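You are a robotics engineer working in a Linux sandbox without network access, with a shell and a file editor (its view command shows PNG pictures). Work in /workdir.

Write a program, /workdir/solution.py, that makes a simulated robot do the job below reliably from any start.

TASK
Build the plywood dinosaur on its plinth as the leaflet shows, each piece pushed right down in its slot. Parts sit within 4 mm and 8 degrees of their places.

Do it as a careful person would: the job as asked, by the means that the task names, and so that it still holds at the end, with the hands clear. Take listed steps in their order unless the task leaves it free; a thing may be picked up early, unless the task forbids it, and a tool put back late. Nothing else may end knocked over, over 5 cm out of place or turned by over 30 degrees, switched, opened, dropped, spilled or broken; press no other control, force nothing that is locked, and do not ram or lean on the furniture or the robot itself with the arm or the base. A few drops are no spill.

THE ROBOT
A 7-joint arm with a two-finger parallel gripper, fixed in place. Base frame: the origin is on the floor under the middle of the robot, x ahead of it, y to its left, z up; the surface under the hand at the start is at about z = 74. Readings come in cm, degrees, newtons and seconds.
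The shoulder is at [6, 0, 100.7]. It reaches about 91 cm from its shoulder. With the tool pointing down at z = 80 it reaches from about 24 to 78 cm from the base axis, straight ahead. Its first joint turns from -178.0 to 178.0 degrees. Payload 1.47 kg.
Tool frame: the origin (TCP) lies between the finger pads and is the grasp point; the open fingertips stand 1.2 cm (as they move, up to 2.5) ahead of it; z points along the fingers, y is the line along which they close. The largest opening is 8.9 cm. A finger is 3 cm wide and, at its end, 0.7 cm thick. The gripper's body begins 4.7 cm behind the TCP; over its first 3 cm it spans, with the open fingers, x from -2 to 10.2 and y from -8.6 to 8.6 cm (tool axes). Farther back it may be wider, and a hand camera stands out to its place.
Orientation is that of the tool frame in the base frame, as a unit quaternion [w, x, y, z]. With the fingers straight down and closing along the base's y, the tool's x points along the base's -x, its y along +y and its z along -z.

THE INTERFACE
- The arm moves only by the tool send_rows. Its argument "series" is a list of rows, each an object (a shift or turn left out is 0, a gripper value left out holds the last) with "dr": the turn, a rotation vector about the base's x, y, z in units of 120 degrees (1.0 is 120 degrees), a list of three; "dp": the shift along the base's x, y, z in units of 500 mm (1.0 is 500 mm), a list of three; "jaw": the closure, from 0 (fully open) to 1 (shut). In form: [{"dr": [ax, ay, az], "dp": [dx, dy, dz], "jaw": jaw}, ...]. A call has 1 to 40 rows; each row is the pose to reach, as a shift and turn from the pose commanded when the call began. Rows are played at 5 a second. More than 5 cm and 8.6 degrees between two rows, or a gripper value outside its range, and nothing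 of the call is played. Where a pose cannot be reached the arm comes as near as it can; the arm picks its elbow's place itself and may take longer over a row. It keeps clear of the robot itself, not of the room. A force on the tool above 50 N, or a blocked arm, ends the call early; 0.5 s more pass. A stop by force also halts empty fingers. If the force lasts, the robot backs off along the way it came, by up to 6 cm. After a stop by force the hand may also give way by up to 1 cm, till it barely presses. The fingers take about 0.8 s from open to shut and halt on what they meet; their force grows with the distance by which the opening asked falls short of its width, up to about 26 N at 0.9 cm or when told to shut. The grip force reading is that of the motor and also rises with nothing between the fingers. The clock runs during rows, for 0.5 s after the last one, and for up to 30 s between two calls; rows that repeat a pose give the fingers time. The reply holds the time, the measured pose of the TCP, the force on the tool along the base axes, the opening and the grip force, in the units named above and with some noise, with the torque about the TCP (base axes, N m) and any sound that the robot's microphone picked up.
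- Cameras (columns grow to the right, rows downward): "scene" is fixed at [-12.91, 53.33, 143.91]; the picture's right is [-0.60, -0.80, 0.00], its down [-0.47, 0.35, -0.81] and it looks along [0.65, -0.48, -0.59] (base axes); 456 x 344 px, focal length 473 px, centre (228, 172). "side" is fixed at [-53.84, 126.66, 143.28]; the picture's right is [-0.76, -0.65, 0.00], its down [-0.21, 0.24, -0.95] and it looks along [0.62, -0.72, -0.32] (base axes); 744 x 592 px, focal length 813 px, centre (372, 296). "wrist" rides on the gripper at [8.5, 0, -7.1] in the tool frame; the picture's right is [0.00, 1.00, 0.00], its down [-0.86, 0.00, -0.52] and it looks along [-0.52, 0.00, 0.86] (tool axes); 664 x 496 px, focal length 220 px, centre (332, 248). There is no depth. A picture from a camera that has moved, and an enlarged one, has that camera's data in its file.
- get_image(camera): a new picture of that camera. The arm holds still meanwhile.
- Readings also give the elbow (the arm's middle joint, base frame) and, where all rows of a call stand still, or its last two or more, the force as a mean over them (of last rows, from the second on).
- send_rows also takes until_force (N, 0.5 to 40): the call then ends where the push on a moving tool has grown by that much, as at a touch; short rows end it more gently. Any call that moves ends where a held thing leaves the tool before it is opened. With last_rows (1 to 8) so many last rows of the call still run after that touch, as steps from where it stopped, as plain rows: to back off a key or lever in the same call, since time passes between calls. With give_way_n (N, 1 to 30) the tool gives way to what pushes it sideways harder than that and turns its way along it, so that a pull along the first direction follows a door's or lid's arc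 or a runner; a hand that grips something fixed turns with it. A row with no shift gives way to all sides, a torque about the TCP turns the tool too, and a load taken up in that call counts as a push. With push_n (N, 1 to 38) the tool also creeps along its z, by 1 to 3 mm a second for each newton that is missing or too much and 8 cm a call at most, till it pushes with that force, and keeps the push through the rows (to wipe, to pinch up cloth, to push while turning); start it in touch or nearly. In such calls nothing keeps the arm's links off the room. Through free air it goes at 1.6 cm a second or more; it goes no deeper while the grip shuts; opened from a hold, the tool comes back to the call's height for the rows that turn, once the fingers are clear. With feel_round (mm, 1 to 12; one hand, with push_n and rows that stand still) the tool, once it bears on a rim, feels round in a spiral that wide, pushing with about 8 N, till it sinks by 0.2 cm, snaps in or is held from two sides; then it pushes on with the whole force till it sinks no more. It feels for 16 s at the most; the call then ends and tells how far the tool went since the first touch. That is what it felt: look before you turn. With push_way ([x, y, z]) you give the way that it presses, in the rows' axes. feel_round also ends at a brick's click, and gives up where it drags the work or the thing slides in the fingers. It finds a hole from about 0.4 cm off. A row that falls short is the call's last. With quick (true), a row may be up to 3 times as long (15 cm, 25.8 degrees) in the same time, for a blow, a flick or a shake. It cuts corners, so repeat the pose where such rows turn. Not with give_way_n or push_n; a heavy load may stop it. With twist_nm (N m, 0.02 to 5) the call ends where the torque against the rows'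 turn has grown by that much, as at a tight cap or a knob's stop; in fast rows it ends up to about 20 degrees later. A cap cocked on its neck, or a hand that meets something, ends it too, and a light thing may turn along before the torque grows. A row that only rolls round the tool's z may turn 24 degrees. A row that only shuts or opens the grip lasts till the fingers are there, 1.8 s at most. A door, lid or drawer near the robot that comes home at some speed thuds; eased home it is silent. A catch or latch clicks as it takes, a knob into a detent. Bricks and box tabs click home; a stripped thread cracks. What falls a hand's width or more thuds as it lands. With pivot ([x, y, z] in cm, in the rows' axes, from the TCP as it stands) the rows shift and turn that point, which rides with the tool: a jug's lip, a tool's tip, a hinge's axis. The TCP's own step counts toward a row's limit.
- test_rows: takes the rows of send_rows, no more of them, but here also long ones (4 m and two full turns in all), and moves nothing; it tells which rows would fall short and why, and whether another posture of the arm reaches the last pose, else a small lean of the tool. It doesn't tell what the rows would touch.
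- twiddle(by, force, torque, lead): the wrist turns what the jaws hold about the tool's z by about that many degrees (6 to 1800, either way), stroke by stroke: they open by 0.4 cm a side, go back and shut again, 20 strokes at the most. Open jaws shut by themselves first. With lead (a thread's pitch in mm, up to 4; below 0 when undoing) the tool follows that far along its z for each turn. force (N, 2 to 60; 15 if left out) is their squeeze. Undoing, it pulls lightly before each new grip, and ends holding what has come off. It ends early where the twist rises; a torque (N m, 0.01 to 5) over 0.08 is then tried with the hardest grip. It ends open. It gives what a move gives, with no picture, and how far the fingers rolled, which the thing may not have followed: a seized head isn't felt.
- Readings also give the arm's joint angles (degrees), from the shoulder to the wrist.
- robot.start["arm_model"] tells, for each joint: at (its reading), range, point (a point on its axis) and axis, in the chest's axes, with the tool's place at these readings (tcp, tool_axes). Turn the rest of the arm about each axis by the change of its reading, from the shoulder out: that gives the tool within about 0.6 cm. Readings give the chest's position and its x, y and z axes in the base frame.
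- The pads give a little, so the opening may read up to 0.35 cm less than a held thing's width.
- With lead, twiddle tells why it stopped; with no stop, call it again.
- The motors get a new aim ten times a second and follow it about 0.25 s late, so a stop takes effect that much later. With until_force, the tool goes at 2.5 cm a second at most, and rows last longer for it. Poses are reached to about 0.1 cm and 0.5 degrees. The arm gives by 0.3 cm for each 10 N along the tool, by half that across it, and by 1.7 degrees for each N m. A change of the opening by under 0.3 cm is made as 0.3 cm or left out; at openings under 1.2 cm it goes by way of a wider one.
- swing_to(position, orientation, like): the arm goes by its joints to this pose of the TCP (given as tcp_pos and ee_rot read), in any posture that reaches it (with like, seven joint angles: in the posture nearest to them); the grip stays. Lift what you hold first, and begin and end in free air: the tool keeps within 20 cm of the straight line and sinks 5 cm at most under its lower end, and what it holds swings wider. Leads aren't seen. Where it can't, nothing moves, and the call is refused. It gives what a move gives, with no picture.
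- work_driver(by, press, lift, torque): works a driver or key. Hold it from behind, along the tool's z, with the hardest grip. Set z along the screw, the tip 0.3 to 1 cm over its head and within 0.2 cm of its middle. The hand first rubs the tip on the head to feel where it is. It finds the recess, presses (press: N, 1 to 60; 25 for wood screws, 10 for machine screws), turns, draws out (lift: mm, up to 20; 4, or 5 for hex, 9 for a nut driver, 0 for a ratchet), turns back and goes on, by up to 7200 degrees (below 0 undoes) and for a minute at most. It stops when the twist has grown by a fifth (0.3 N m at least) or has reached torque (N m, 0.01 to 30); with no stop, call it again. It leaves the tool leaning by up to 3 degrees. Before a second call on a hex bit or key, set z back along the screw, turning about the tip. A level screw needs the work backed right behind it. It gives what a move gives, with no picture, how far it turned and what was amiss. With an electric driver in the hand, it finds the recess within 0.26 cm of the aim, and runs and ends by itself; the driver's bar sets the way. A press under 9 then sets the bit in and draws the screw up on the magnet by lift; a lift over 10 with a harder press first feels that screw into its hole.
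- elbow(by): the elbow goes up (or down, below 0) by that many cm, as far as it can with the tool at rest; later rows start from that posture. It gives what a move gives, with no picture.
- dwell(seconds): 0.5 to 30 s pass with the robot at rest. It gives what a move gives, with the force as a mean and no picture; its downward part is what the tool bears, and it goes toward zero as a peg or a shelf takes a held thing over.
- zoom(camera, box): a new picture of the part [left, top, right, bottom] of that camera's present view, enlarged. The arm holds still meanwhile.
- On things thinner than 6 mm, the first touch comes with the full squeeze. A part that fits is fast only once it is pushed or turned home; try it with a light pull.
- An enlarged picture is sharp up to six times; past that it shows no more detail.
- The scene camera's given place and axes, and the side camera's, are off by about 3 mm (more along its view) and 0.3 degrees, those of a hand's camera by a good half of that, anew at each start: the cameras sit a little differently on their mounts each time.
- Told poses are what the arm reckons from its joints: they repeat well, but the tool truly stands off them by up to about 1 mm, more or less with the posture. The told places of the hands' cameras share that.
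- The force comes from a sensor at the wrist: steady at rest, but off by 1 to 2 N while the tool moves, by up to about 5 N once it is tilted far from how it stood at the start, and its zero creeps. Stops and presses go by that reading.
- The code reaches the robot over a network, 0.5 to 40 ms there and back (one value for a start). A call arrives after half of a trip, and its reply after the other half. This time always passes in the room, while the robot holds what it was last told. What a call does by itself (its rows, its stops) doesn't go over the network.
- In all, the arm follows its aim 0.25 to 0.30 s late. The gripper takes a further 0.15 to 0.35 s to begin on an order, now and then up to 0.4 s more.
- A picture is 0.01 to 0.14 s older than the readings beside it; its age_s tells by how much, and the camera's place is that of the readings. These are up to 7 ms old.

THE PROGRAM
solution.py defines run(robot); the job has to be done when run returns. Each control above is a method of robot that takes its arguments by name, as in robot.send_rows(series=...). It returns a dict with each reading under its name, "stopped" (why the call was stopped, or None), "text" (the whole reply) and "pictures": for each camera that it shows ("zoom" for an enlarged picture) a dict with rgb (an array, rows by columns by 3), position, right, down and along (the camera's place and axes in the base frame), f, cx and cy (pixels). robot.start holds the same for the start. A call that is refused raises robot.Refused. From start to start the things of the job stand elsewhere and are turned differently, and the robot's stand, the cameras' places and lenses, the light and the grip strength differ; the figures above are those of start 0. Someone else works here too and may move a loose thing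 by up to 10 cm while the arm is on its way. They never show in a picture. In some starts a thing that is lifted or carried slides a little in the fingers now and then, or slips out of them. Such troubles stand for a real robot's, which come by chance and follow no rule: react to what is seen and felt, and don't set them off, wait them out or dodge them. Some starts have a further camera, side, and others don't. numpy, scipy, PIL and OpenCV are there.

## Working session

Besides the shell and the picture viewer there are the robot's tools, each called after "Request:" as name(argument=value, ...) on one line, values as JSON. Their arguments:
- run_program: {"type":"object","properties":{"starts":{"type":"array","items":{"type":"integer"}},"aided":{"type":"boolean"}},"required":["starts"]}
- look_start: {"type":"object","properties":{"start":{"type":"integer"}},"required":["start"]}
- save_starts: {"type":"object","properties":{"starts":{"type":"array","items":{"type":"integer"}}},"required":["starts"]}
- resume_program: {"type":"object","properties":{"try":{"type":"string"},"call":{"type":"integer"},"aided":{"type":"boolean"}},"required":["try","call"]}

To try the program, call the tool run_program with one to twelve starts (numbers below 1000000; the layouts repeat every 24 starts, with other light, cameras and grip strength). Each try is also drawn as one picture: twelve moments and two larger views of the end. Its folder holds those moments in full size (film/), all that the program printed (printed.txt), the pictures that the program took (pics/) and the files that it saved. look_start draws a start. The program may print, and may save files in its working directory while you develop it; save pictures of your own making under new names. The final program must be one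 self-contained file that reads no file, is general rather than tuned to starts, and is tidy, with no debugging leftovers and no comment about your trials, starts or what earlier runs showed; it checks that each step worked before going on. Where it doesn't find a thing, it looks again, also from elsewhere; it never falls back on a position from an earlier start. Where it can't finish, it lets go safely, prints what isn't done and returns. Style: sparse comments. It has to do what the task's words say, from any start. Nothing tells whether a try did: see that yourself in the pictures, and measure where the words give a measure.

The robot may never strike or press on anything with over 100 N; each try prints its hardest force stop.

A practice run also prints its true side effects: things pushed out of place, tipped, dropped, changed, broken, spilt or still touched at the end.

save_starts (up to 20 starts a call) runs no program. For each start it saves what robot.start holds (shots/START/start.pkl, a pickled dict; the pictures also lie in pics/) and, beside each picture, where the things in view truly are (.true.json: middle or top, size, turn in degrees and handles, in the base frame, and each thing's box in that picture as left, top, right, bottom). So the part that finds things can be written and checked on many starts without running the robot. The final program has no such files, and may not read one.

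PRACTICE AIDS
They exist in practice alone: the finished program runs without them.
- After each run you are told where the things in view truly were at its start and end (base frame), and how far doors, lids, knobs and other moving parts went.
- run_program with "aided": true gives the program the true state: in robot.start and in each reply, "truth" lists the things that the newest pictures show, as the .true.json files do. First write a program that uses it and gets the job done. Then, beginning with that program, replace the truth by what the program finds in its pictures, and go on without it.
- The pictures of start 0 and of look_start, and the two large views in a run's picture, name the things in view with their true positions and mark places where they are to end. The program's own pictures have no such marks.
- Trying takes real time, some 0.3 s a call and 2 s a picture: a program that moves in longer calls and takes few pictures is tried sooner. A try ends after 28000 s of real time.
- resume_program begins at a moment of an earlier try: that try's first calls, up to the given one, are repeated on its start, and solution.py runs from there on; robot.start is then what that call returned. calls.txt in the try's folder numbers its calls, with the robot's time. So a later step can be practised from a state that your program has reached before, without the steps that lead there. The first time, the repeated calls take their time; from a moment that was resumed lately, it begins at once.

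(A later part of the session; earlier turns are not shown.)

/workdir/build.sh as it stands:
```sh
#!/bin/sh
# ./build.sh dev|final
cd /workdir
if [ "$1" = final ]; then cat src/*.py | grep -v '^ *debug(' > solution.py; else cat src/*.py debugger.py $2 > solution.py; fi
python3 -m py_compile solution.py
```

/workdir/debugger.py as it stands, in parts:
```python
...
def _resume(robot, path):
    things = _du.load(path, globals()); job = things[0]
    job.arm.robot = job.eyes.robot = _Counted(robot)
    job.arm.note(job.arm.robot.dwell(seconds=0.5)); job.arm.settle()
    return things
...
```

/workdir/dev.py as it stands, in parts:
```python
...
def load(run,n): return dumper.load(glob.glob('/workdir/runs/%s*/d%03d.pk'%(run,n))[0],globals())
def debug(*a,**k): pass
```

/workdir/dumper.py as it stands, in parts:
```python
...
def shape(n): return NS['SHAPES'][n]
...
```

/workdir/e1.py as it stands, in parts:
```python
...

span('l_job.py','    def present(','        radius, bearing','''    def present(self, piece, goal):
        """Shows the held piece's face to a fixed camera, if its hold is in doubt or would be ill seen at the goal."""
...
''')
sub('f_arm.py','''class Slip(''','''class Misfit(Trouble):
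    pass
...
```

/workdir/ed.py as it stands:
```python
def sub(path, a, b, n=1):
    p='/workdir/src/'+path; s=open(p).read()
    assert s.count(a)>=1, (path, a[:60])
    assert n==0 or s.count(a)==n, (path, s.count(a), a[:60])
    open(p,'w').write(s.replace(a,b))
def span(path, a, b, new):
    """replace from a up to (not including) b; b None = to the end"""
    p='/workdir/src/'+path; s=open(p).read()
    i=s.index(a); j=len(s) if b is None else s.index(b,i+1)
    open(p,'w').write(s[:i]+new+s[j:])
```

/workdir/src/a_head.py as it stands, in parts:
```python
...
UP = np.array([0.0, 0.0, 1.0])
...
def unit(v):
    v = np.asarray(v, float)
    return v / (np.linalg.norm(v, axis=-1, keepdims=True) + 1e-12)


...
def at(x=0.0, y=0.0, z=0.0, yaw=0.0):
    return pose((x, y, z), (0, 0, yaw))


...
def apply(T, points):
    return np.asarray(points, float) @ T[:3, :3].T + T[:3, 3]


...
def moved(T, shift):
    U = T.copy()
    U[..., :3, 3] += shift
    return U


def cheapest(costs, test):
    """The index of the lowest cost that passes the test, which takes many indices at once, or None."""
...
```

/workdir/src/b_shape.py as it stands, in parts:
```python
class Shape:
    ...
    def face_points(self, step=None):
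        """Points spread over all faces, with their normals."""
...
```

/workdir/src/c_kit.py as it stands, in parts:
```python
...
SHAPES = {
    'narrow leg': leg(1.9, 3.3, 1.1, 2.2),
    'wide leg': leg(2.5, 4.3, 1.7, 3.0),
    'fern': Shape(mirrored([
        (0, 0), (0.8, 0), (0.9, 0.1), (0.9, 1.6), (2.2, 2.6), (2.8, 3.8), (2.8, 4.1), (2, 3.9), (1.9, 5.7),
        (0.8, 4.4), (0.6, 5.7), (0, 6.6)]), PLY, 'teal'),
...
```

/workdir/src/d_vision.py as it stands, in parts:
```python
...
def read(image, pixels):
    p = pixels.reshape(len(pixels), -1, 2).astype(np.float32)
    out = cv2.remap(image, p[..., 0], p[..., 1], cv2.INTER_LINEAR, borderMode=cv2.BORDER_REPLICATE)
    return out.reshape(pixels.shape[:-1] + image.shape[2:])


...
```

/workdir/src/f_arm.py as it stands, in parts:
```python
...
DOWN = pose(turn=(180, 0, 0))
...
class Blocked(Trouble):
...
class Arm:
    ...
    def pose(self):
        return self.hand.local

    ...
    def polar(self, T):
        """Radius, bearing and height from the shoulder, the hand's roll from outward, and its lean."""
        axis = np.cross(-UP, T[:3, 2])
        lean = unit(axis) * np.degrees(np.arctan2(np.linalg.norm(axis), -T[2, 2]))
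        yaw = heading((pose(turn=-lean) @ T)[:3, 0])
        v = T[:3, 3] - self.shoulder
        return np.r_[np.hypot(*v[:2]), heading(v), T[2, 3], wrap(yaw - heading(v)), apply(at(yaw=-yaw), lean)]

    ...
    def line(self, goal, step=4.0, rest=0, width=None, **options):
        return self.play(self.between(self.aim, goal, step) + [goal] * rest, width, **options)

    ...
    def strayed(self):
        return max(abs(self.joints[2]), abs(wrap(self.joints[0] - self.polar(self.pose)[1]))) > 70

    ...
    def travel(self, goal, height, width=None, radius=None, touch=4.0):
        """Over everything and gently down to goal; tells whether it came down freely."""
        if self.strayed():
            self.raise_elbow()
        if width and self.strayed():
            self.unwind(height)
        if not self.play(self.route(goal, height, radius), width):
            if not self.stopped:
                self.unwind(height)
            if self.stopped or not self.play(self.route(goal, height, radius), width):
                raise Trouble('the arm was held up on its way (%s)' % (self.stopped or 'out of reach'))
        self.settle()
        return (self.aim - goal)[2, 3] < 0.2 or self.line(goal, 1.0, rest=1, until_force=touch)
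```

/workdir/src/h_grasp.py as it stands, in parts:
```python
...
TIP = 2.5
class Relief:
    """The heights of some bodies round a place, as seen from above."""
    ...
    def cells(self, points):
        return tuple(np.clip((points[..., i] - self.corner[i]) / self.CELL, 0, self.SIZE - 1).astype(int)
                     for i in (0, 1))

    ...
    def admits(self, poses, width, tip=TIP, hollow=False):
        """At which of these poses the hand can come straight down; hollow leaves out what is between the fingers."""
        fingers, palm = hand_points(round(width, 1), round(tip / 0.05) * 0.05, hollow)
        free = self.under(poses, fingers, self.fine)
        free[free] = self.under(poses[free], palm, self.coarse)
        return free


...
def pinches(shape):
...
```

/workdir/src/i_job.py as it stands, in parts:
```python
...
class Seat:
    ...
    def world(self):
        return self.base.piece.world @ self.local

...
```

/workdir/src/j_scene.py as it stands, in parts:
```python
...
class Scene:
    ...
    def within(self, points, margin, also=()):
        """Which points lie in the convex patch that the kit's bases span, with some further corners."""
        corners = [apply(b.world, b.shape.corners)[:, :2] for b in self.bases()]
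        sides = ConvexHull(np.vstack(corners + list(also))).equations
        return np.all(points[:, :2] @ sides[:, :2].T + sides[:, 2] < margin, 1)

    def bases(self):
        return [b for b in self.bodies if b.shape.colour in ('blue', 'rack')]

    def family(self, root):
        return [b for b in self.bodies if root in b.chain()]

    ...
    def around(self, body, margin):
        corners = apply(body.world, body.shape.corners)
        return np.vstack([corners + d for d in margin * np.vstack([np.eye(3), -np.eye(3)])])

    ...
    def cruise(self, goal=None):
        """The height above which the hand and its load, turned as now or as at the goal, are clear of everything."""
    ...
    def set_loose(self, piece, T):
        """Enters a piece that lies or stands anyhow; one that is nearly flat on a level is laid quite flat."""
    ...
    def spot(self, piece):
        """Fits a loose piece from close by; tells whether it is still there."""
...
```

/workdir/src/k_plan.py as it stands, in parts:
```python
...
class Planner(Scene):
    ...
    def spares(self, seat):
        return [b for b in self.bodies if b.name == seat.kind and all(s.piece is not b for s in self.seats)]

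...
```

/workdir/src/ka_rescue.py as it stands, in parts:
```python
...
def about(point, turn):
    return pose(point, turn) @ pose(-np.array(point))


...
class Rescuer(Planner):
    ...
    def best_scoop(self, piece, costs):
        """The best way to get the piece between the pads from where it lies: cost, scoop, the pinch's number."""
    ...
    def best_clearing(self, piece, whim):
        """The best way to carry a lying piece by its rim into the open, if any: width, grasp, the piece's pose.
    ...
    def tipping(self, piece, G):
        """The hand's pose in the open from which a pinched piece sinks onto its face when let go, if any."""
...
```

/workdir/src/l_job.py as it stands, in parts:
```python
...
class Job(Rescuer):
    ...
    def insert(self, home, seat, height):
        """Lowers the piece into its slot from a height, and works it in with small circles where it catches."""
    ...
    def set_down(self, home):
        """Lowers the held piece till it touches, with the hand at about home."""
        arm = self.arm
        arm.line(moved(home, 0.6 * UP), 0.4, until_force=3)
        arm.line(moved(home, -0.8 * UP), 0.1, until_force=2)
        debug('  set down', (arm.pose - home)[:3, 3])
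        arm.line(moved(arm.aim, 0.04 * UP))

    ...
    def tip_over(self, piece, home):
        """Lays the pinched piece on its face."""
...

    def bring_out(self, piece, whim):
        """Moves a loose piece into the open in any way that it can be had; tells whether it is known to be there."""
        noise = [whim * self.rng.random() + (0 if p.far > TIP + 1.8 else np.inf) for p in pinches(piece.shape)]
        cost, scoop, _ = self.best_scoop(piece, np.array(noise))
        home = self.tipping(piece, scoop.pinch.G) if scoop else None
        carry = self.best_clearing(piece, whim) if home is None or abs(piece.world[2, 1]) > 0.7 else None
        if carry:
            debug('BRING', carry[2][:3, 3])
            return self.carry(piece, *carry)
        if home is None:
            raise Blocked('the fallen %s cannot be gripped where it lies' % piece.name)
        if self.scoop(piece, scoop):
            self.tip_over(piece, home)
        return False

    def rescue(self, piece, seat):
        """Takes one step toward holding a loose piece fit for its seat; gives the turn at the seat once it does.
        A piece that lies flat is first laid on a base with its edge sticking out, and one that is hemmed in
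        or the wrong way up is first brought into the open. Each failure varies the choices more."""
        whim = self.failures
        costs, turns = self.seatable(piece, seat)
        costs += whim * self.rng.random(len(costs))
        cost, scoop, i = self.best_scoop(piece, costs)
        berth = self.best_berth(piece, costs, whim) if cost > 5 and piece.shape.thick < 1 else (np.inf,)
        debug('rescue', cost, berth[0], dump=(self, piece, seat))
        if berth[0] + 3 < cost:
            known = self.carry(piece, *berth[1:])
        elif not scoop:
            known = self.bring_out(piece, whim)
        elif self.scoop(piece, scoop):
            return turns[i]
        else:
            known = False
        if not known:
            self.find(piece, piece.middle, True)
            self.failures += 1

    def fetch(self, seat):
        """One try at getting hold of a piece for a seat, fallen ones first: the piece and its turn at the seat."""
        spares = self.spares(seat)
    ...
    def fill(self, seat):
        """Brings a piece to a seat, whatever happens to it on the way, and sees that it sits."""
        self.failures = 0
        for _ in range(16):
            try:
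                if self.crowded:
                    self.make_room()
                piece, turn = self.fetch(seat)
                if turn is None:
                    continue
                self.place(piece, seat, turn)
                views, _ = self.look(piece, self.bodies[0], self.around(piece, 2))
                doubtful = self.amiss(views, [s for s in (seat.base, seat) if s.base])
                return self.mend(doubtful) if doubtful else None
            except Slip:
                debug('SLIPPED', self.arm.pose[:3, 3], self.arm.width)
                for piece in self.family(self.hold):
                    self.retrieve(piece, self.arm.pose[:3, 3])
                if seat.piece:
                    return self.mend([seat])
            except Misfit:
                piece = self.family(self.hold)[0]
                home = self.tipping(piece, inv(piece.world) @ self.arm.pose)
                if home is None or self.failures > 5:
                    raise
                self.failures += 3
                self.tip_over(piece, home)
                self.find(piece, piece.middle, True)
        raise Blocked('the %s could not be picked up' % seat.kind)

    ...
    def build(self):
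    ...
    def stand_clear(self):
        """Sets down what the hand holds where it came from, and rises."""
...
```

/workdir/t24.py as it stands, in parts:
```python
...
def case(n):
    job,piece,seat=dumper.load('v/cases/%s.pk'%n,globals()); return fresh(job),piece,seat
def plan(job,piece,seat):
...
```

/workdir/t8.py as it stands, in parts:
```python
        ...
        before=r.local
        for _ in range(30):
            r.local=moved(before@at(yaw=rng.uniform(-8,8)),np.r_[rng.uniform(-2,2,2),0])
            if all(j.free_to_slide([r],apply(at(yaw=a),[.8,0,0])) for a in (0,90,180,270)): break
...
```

View /workdir/v/a.png

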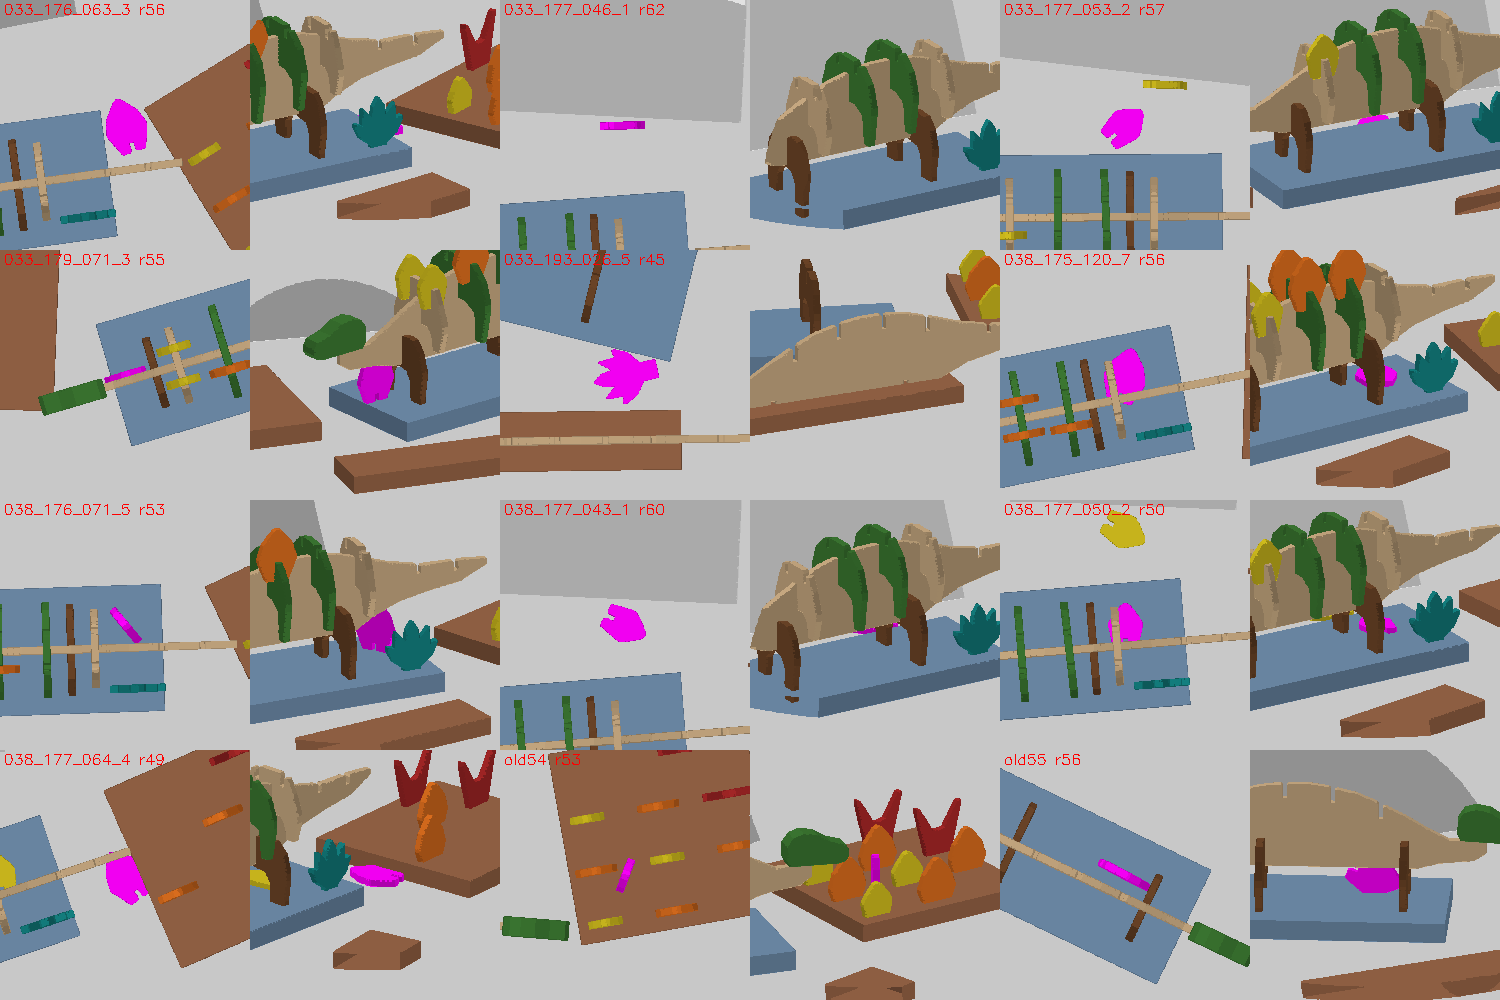

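```bash
cd /workdir && python3 - <<'E'
s=open('src/ka_rescue.py').read().rstrip('\n')
s+='''

    def best_drag(self, piece, whim):
        """The best way to get a piece nearer to the open with the closed fingertips, if any. They press on it,
        or push where it stands upright. Gives the hand's pose at the touch, the shift, and whether they press."""
        relief, T = self.relief([piece]), piece.world
        p = piece.shape.face_points(0.5)
        points, normals = apply(T, p[:, :3]), p[:, 3:] @ T[:3, :3].T
        low, centre = points[:, 2].min(), points.mean(0)
        ground = Relief([b for b in self.bodies if b is not piece and self.around(b, 0)[:, 2].min() < low + 1],
                        centre, self.floor)
        shifts = np.array([apply(at(yaw=a), [r, 0, 0]) for r in (2, 4, 8) for a in range(0, 360, 20)])
        steps = shifts[:, None] * np.array([0.25, 0.5, 0.75, 1])[:, None]
        crowd = sum(cv2.GaussianBlur(np.clip(relief.fine - base, 0, top), (0, 0), wide / relief.CELL)
                    for base, top, wide in ((self.floor + 2, 12, 5), (low, 2, 2)))
        gains = crowd[relief.cells(centre)] - crowd[relief.cells(centre + shifts)]
        bumps = ground.fine[ground.cells(points + steps[:, :, None])] > points[:, 2] + 0.3
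        gains[(bumps.mean(2).max(1) > 0.06) | ~self.within(centre + shifts, 5)] = 0
        touched = np.flatnonzero((normals[:, 2] > 0.7) | ((normals[:, 2] > -0.3) & (points[:, 2] > low + 1.5)))
        touched = self.rng.permutation(touched)[:50]
        tips = np.array([at(yaw=a) @ pose(turn=(0, lean, 0)) @ at(*edge, yaw=roll) @ DOWN @ at(z=-TIP)
                         for a in range(0, 360, 30) for lean in (0, 15, 30, 45) for roll in range(0, 360, 90)
                         for edge in [(-(0.7 if roll % 180 else 1.6) * (lean > 0), 0, 0)]])
        i, j = [k.ravel() for k in np.meshgrid(touched, np.arange(len(tips)))]
        presses = normals[i, 2] > 0.7
        hands = moved(tips[j], points[i] + 2 * normals[i] * ~presses[:, None])
        strain = self.strain(hands, 11) + 5 * (1 + hands[:, 2, 2])
        k = np.flatnonzero(np.isfinite(strain))
        k = k[relief.admits(hands[k], 0)]
        i, presses, hands = i[k], presses[k], hands[k]
        lever = (points[i] - centre)[:, None] * [1, 1, 0]
        costs = (strain[k, None] + np.abs(np.cross(lever, unit(shifts))[..., 2]) - 0.5 * np.sum(lever * unit(shifts), 2)
                 + np.where(gains > 0.03, 1 / np.maximum(gains, 0.03), np.inf))
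        level = ground.fine[ground.cells(points[i, None] + shifts)] > ground.fine[ground.cells(points[i, None])] - 0.5
        costs[~np.where(presses[:, None], level, normals[i] @ shifts.T < -3)] = np.inf

        def test(h, s):
            return np.all([relief.admits(moved(hands[h], step), 0) for step in steps[s].transpose(1, 0, 2)], 0)

        best = cheapest(costs + whim * self.rng.random(costs.shape), test)
        debug('drags', len(k), int((gains > 0.03).sum()), best and (costs[best], gains[best[1]]))
        return best and (hands[best[0]], shifts[best[1]], presses[best[0]])


'''
open('src/ka_rescue.py','w').write(s)
E
cat > t29.py <<'E'
from t24 import *
import dev
def settle(job,piece,T):
    """crudely lay the piece flat where it ends"""
    c=apply(T,piece.shape.face_points(.5)[:,:3]).mean(0)
    g=Relief(job.bases(),c,job.floor); z=g.fine[g.cells(c)]
    return moved(T,(z+piece.shape.thick/2-apply(T,piece.shape.middle)[2])*UP)
def story(job,piece,seat):
    out=[]
    for n in range(5):
        r=plan(job,piece,seat)
        if r not in('STUCK','NOTIP'): return out+[r]
        t=time.time(); d=job.best_drag(piece,0)
        if not d: return out+['NONE']
        H,s,press=d; out.append('%s%.0f/l%.0f/t%.0f'%('d' if press else 'p',np.linalg.norm(s),np.degrees(np.arccos(min(-H[2,2],1))),time.time()-t))
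        T=piece.world
        if abs(T[2,1])<.5:
            foot=piece.middle; foot[2]=job.around(piece,0)[:,2].min(); n=unit(T[:3,1]*[1,1,0]); n*=np.sign(n@s)
            T=about(foot,90*np.cross(UP,n))@T; s=s*.3
        job.set_loose(piece,settle(job,piece,moved(T,s)))
    return out+['MANY']
if __name__=='__main__':
    for n in sys.argv[1:] or open('v/stuck').read().split():
        print(n,*story(*case(n)),flush=True)
E
time python3 t29.py
```

```text
033_176_063_3 d4/l15/t0 C3
033_177_046_1 d8/l0/t0 d8/l0/t0 C5
033_177_053_2 d8/l15/t0 C7
033_179_071_3 NONE
033_193_026_5 d8/l0/t0 C7
038_175_120_7 NONE
038_176_071_5 d4/l45/t0 S7
038_177_043_1 d8/l0/t0 C5
038_177_050_2 NONE
038_177_064_4 d8/l30/t0 C4
old54 p8/l0/t0 C4
old55 d4/l30/t0 d8/l15/t0 C3
real	0m33.747s
user	0m42.010s
sys	0m0.712s
```

```bash
cd /workdir && python3 - <<'E'
from ed import *
span('l_job.py',"    def bring_out(self, piece, whim):","    def rescue(self, piece, seat):",'''    def drag(self, piece, H, shift, presses):
        """Moves a loose piece by about this shift with the closed fingertips."""
        arm, above, place = self.arm, moved(H, 2.5 * UP), piece.middle
        debug('DRAG', piece.name, arm.polar(H), shift, presses)
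        if arm.travel(above, self.cruise(above), 0) and self.spot(piece):
            arm.settle()
            H = moved(H, piece.middle - place)
            if presses:
                self.set_down(H)
                arm.line(moved(arm.aim, -0.16 * UP))
            else:
                arm.line(H, 0.4, until_force=3)
            start = arm.pose
            arm.line(moved(arm.aim, shift), 0.3, until_force=7)
            debug('  dragged', (arm.pose - start)[:3, 3])
            self.set_loose(piece, moved(piece.world, (arm.pose - start)[:3, 3] * [1, 1, 0]))
            arm.line(moved(arm.aim, 2 * UP), 0.5)

    def bring_out(self, piece, whim):
        """Moves a loose piece into the open in any way that it can be had; tells whether it is known to be there."""
        noise = [whim * self.rng.random() + (0 if p.far > TIP + 1.8 else np.inf) for p in pinches(piece.shape)]
        cost, scoop, _ = self.best_scoop(piece, np.array(noise))
        home = self.tipping(piece, scoop.pinch.G) if scoop else None
        carry = self.best_clearing(piece, whim) if home is None or abs(piece.world[2, 1]) > 0.7 else None
        if carry:
            debug('BRING', carry[2][:3, 3])
            return self.carry(piece, *carry)
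        if home is None:
            drag = self.best_drag(piece, whim)
            if not drag:
                raise Blocked('the fallen %s cannot be reached where it lies' % piece.name)
            self.drag(piece, *drag)
        elif self.scoop(piece, scoop):
            self.tip_over(piece, home)
        return False

''')
span('l_job.py',"        if berth[0] + 3 < cost:","        if not known:",'''        try:
            if berth[0] + 3 < cost:
                known = self.carry(piece, *berth[1:])
            elif not scoop:
                known = self.bring_out(piece, whim)
            elif self.scoop(piece, scoop):
                return turns[i]
            else:
                known = False
        except Slip:
            if self.family(self.hold):
                raise
            known = False
''')
sub('l_job.py',"        for _ in range(16):\n            try:","        for _ in range(30):\n            try:")
sub('f_arm.py',"if width and self.strayed():","if width is not None and self.strayed():")
E
grep -n "rescue" runs/038_start177/log.txt | head; cat > main_res.py <<'E'


# ---- dev only: go on from a dump
def run(robot):
    job, piece, seat = _resume(robot, _DUMP)[:3]
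    for b in job.bodies: b.shape = SHAPES[b.name]
    try:
        if not isinstance(seat, Seat):
            seat = [s for s in job.seats if not s.piece and any(b.loose for b in job.spares(s))][0]
        job.fill(seat)
    except Trouble as t: print('TROUBLE', t)
    job.stand_clear()
E
cat > res.sh <<'E'
#!/bin/sh
# res.sh RUN_startN dumpnumber
cd /workdir; cp runs/$1/d$2.pk v/res.pk; (cat main_res.py; echo "_DUMP = '/workdir/v/res.pk'") > v/m.py; sh build.sh dev v/m.py
E
python3 - <<'E'
import sys; sys.path.insert(0,'/workdir')
from dev import *
for n in (43,44,50,51,64,65): 
    try: print(n,[type(x).__name__ for x in load('038_start177',n)])
    except Exception as e: print(n,e)
E
awk '$1>=198 && $1<=204' runs/038_start177/log.txt | cut -c1-150
```

```text
305:  200 rescue inf inf 
332:  218 rescue inf inf 
351:  243 rescue inf inf 
352:  243 rescue inf inf 
423:  304 rescue inf 5.253282628333693 
436:  313 rescue inf 5.2465255298194915 
455:  333 rescue inf inf 
469:  340 rescue inf inf 
496:  358 rescue inf inf 
523:  376 rescue inf inf 
43 ['Job', 'list', 'Body']
44 ['Job', 'list', 'Body']
50 ['Job', 'list', 'Body']
51 ['Job', 'list', 'Body']
64 ['Job', 'list', 'Body']
65 list index out of range
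  199 play 14 {} 2.6 off [-0.05  0.04  0.07] F [-0.1  0.2  0.3] w 2.6 None 
  200   FOUND 0.76 [65.27 -7.95 74.31] [ 0.01 -0.01 -1.  ] [042]
  200 rescue inf inf 
  200 take yellow plate [0.  0.  2.7] [ 0. -0. -1.] [ 51.81 -36.77  80.1  -50.84  -0.04   0.03   0.  ] 
  201 play 23 {} 2.6 off [ 0.02 -0.05 -0.09] F [0.  0.3 0.1] w 2.6 None 
  202 play 14 {'until_force': 4.0} None off [ 0.   -0.01  0.01] F [0.  0.4 0.4] w 2.6 None 
  204   fit hold [0. 0. 0. 0. 0. 0.] root [ 0.01 -0.   -0.02 -0.03] piece [ 0.01  0.    0.01  0.09 -0.19  0.  ] [0.86 0.79 0.84 0.91 0.87 0.91 0.86 0.
```

```bash
cd /workdir && ls && wc -l src/* && cat build.sh && cat res.sh && cat main_res.py && cat main_drop.py && cat dropper.py
```

```text
__pycache__
build.sh
debugger.py
dev.py
devlib.py
devmain.py
dropper.py
dumper.py
e1.py
e2.py
ed.py
fall.py
fallback_030.py
fitshape.py
lg.sh
main.py
main_data.py
main_drop.py
main_res.py
main_scoop.py
mont.py
om.py
ov.py
ovs.py
pics
rect.py
rect2.py
res.sh
runs
sc.py
sd.py
shapes0.py
shots
sm.py
solution.py
src
src_old_011
src_old_022
src_old_027
src_old_031
src_old_033
src_old_036
start0
t1.py
t10.py
t11.py
t12.py
t13.py
t14.py
t15.py
t16.py
t17.py
t18.py
t19.py
t2.py
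t20.py
t21.py
t22.py
t23.py
t24.py
t25.py
t26.py
t27.py
t28.py
t29.py
t3.py
t4.py
t5.py
t6.py
t7.py
t8.py
t9.py
tr.py
v
x.py
    77 src/a_head.py
   125 src/b_shape.py
   111 src/c_kit.py
   183 src/d_vision.py
    98 src/e_find.py
   114 src/ea_hunt.py
   189 src/f_arm.py
    46 src/g_eyes.py
   168 src/h_grasp.py
    62 src/i_job.py
   258 src/j_scene.py
   117 src/k_plan.py
   210 src/ka_rescue.py
   484 src/l_job.py
  2242 total
#!/bin/sh
# ./build.sh dev|final
cd /workdir
if [ "$1" = final ]; then cat src/*.py | grep -v '^ *debug(' > solution.py; else cat src/*.py debugger.py $2 > solution.py; fi
python3 -m py_compile solution.py
#!/bin/sh
# res.sh RUN_startN dumpnumber
cd /workdir; cp runs/$1/d$2.pk v/res.pk; (cat main_res.py; echo "_DUMP = '/workdir/v/res.pk'") > v/m.py; sh build.sh dev v/m.py


# ---- dev only: go on from a dump
def run(robot):
    job, piece, seat = _resume(robot, _DUMP)[:3]
    for b in job.bodies: b.shape = SHAPES[b.name]
    try:
        if not isinstance(seat, Seat):
            seat = [s for s in job.seats if not s.piece and any(b.loose for b in job.spares(s))][0]
        job.fill(seat)
    except Trouble as t: print('TROUBLE', t)
    job.stand_clear()
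# start // 24 % 4 picks which pieces are dropped and how far the build goes
_last, _drops = {0: (4, [0, 1, 2, 3, 4]), 1: (4, [0, 2, 3]), 2: (8, [4, 5, 6, 7, 8]), 3: (18, [9, 10, 12, 14, 17, 18])}[_START // 24 % 4]
_todo.update(_drops)
_survey = Job.survey
def _short(self):
    _survey(self); self.seats[:] = self.seats[:_last + 1]
Job.survey = _short

_advance = Job.advance
def _skipping(self):
    try: _advance(self)
    except Trouble as t:
        empty = [s for s in self.seats if not s.piece]; ready = [s for s in empty if s.step == empty[0].step]
        debug('GAVEUP', t)
        if self.family(self.hold) or ready[0].step in (0, 1): raise
        gone = [s for s in ready if s.kind in str(t)][-1:] or ready[-1:]
        self.seats[:] = [s for s in self.seats if s not in gone and s.base not in gone]
        _todo.clear() if ready[0].step < 4 and 0 else None
Job.advance = _skipping


# ---- dev only: drop pieces on purpose
import re as _re
_START = int(_re.search(r'start(\d+)', _os.getcwd()).group(1)) if 'start' in _os.getcwd() else 0
_rng = np.random.default_rng(_START)
_place = Job.place
_todo = set()
def _drop_on_way(job, piece, seat, turn):
    n = job.seats.index(seat)
    if n not in _todo: return _place(job, piece, seat, turn)
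    _todo.discard(n)
    arm = job.arm
    goal = moved(seat.world @ at(yaw=turn) @ inv(piece.world) @ arm.pose, (seat.depth + HOVER) * UP)
    path = arm.route(goal, job.cruise(), 39 if piece.name == 'backbone' else None)
    path += arm.between(path[-1], goal, 1.5) + [goal] * 2
    k = int(_rng.integers(2, len(path) - 1)); path = path[:k + 3][-40:] if k < 38 else path[:40]
    rows = [{'dp': ((T - arm.aim)[:3, 3] / 50).tolist(), 'dr': (turn_of(T @ inv(arm.aim)) / 120).tolist()} for T in path]
    rows[min(max(k - 2, 0), 36)]['jaw'] = closure(piece.shape.thick + .8)
    arm.note(arm.robot.send_rows(series=rows)); arm.settle()
    debug('DROP at row', k, 'of', len(path))
    raise Slip
Job.place = _drop_on_way
```

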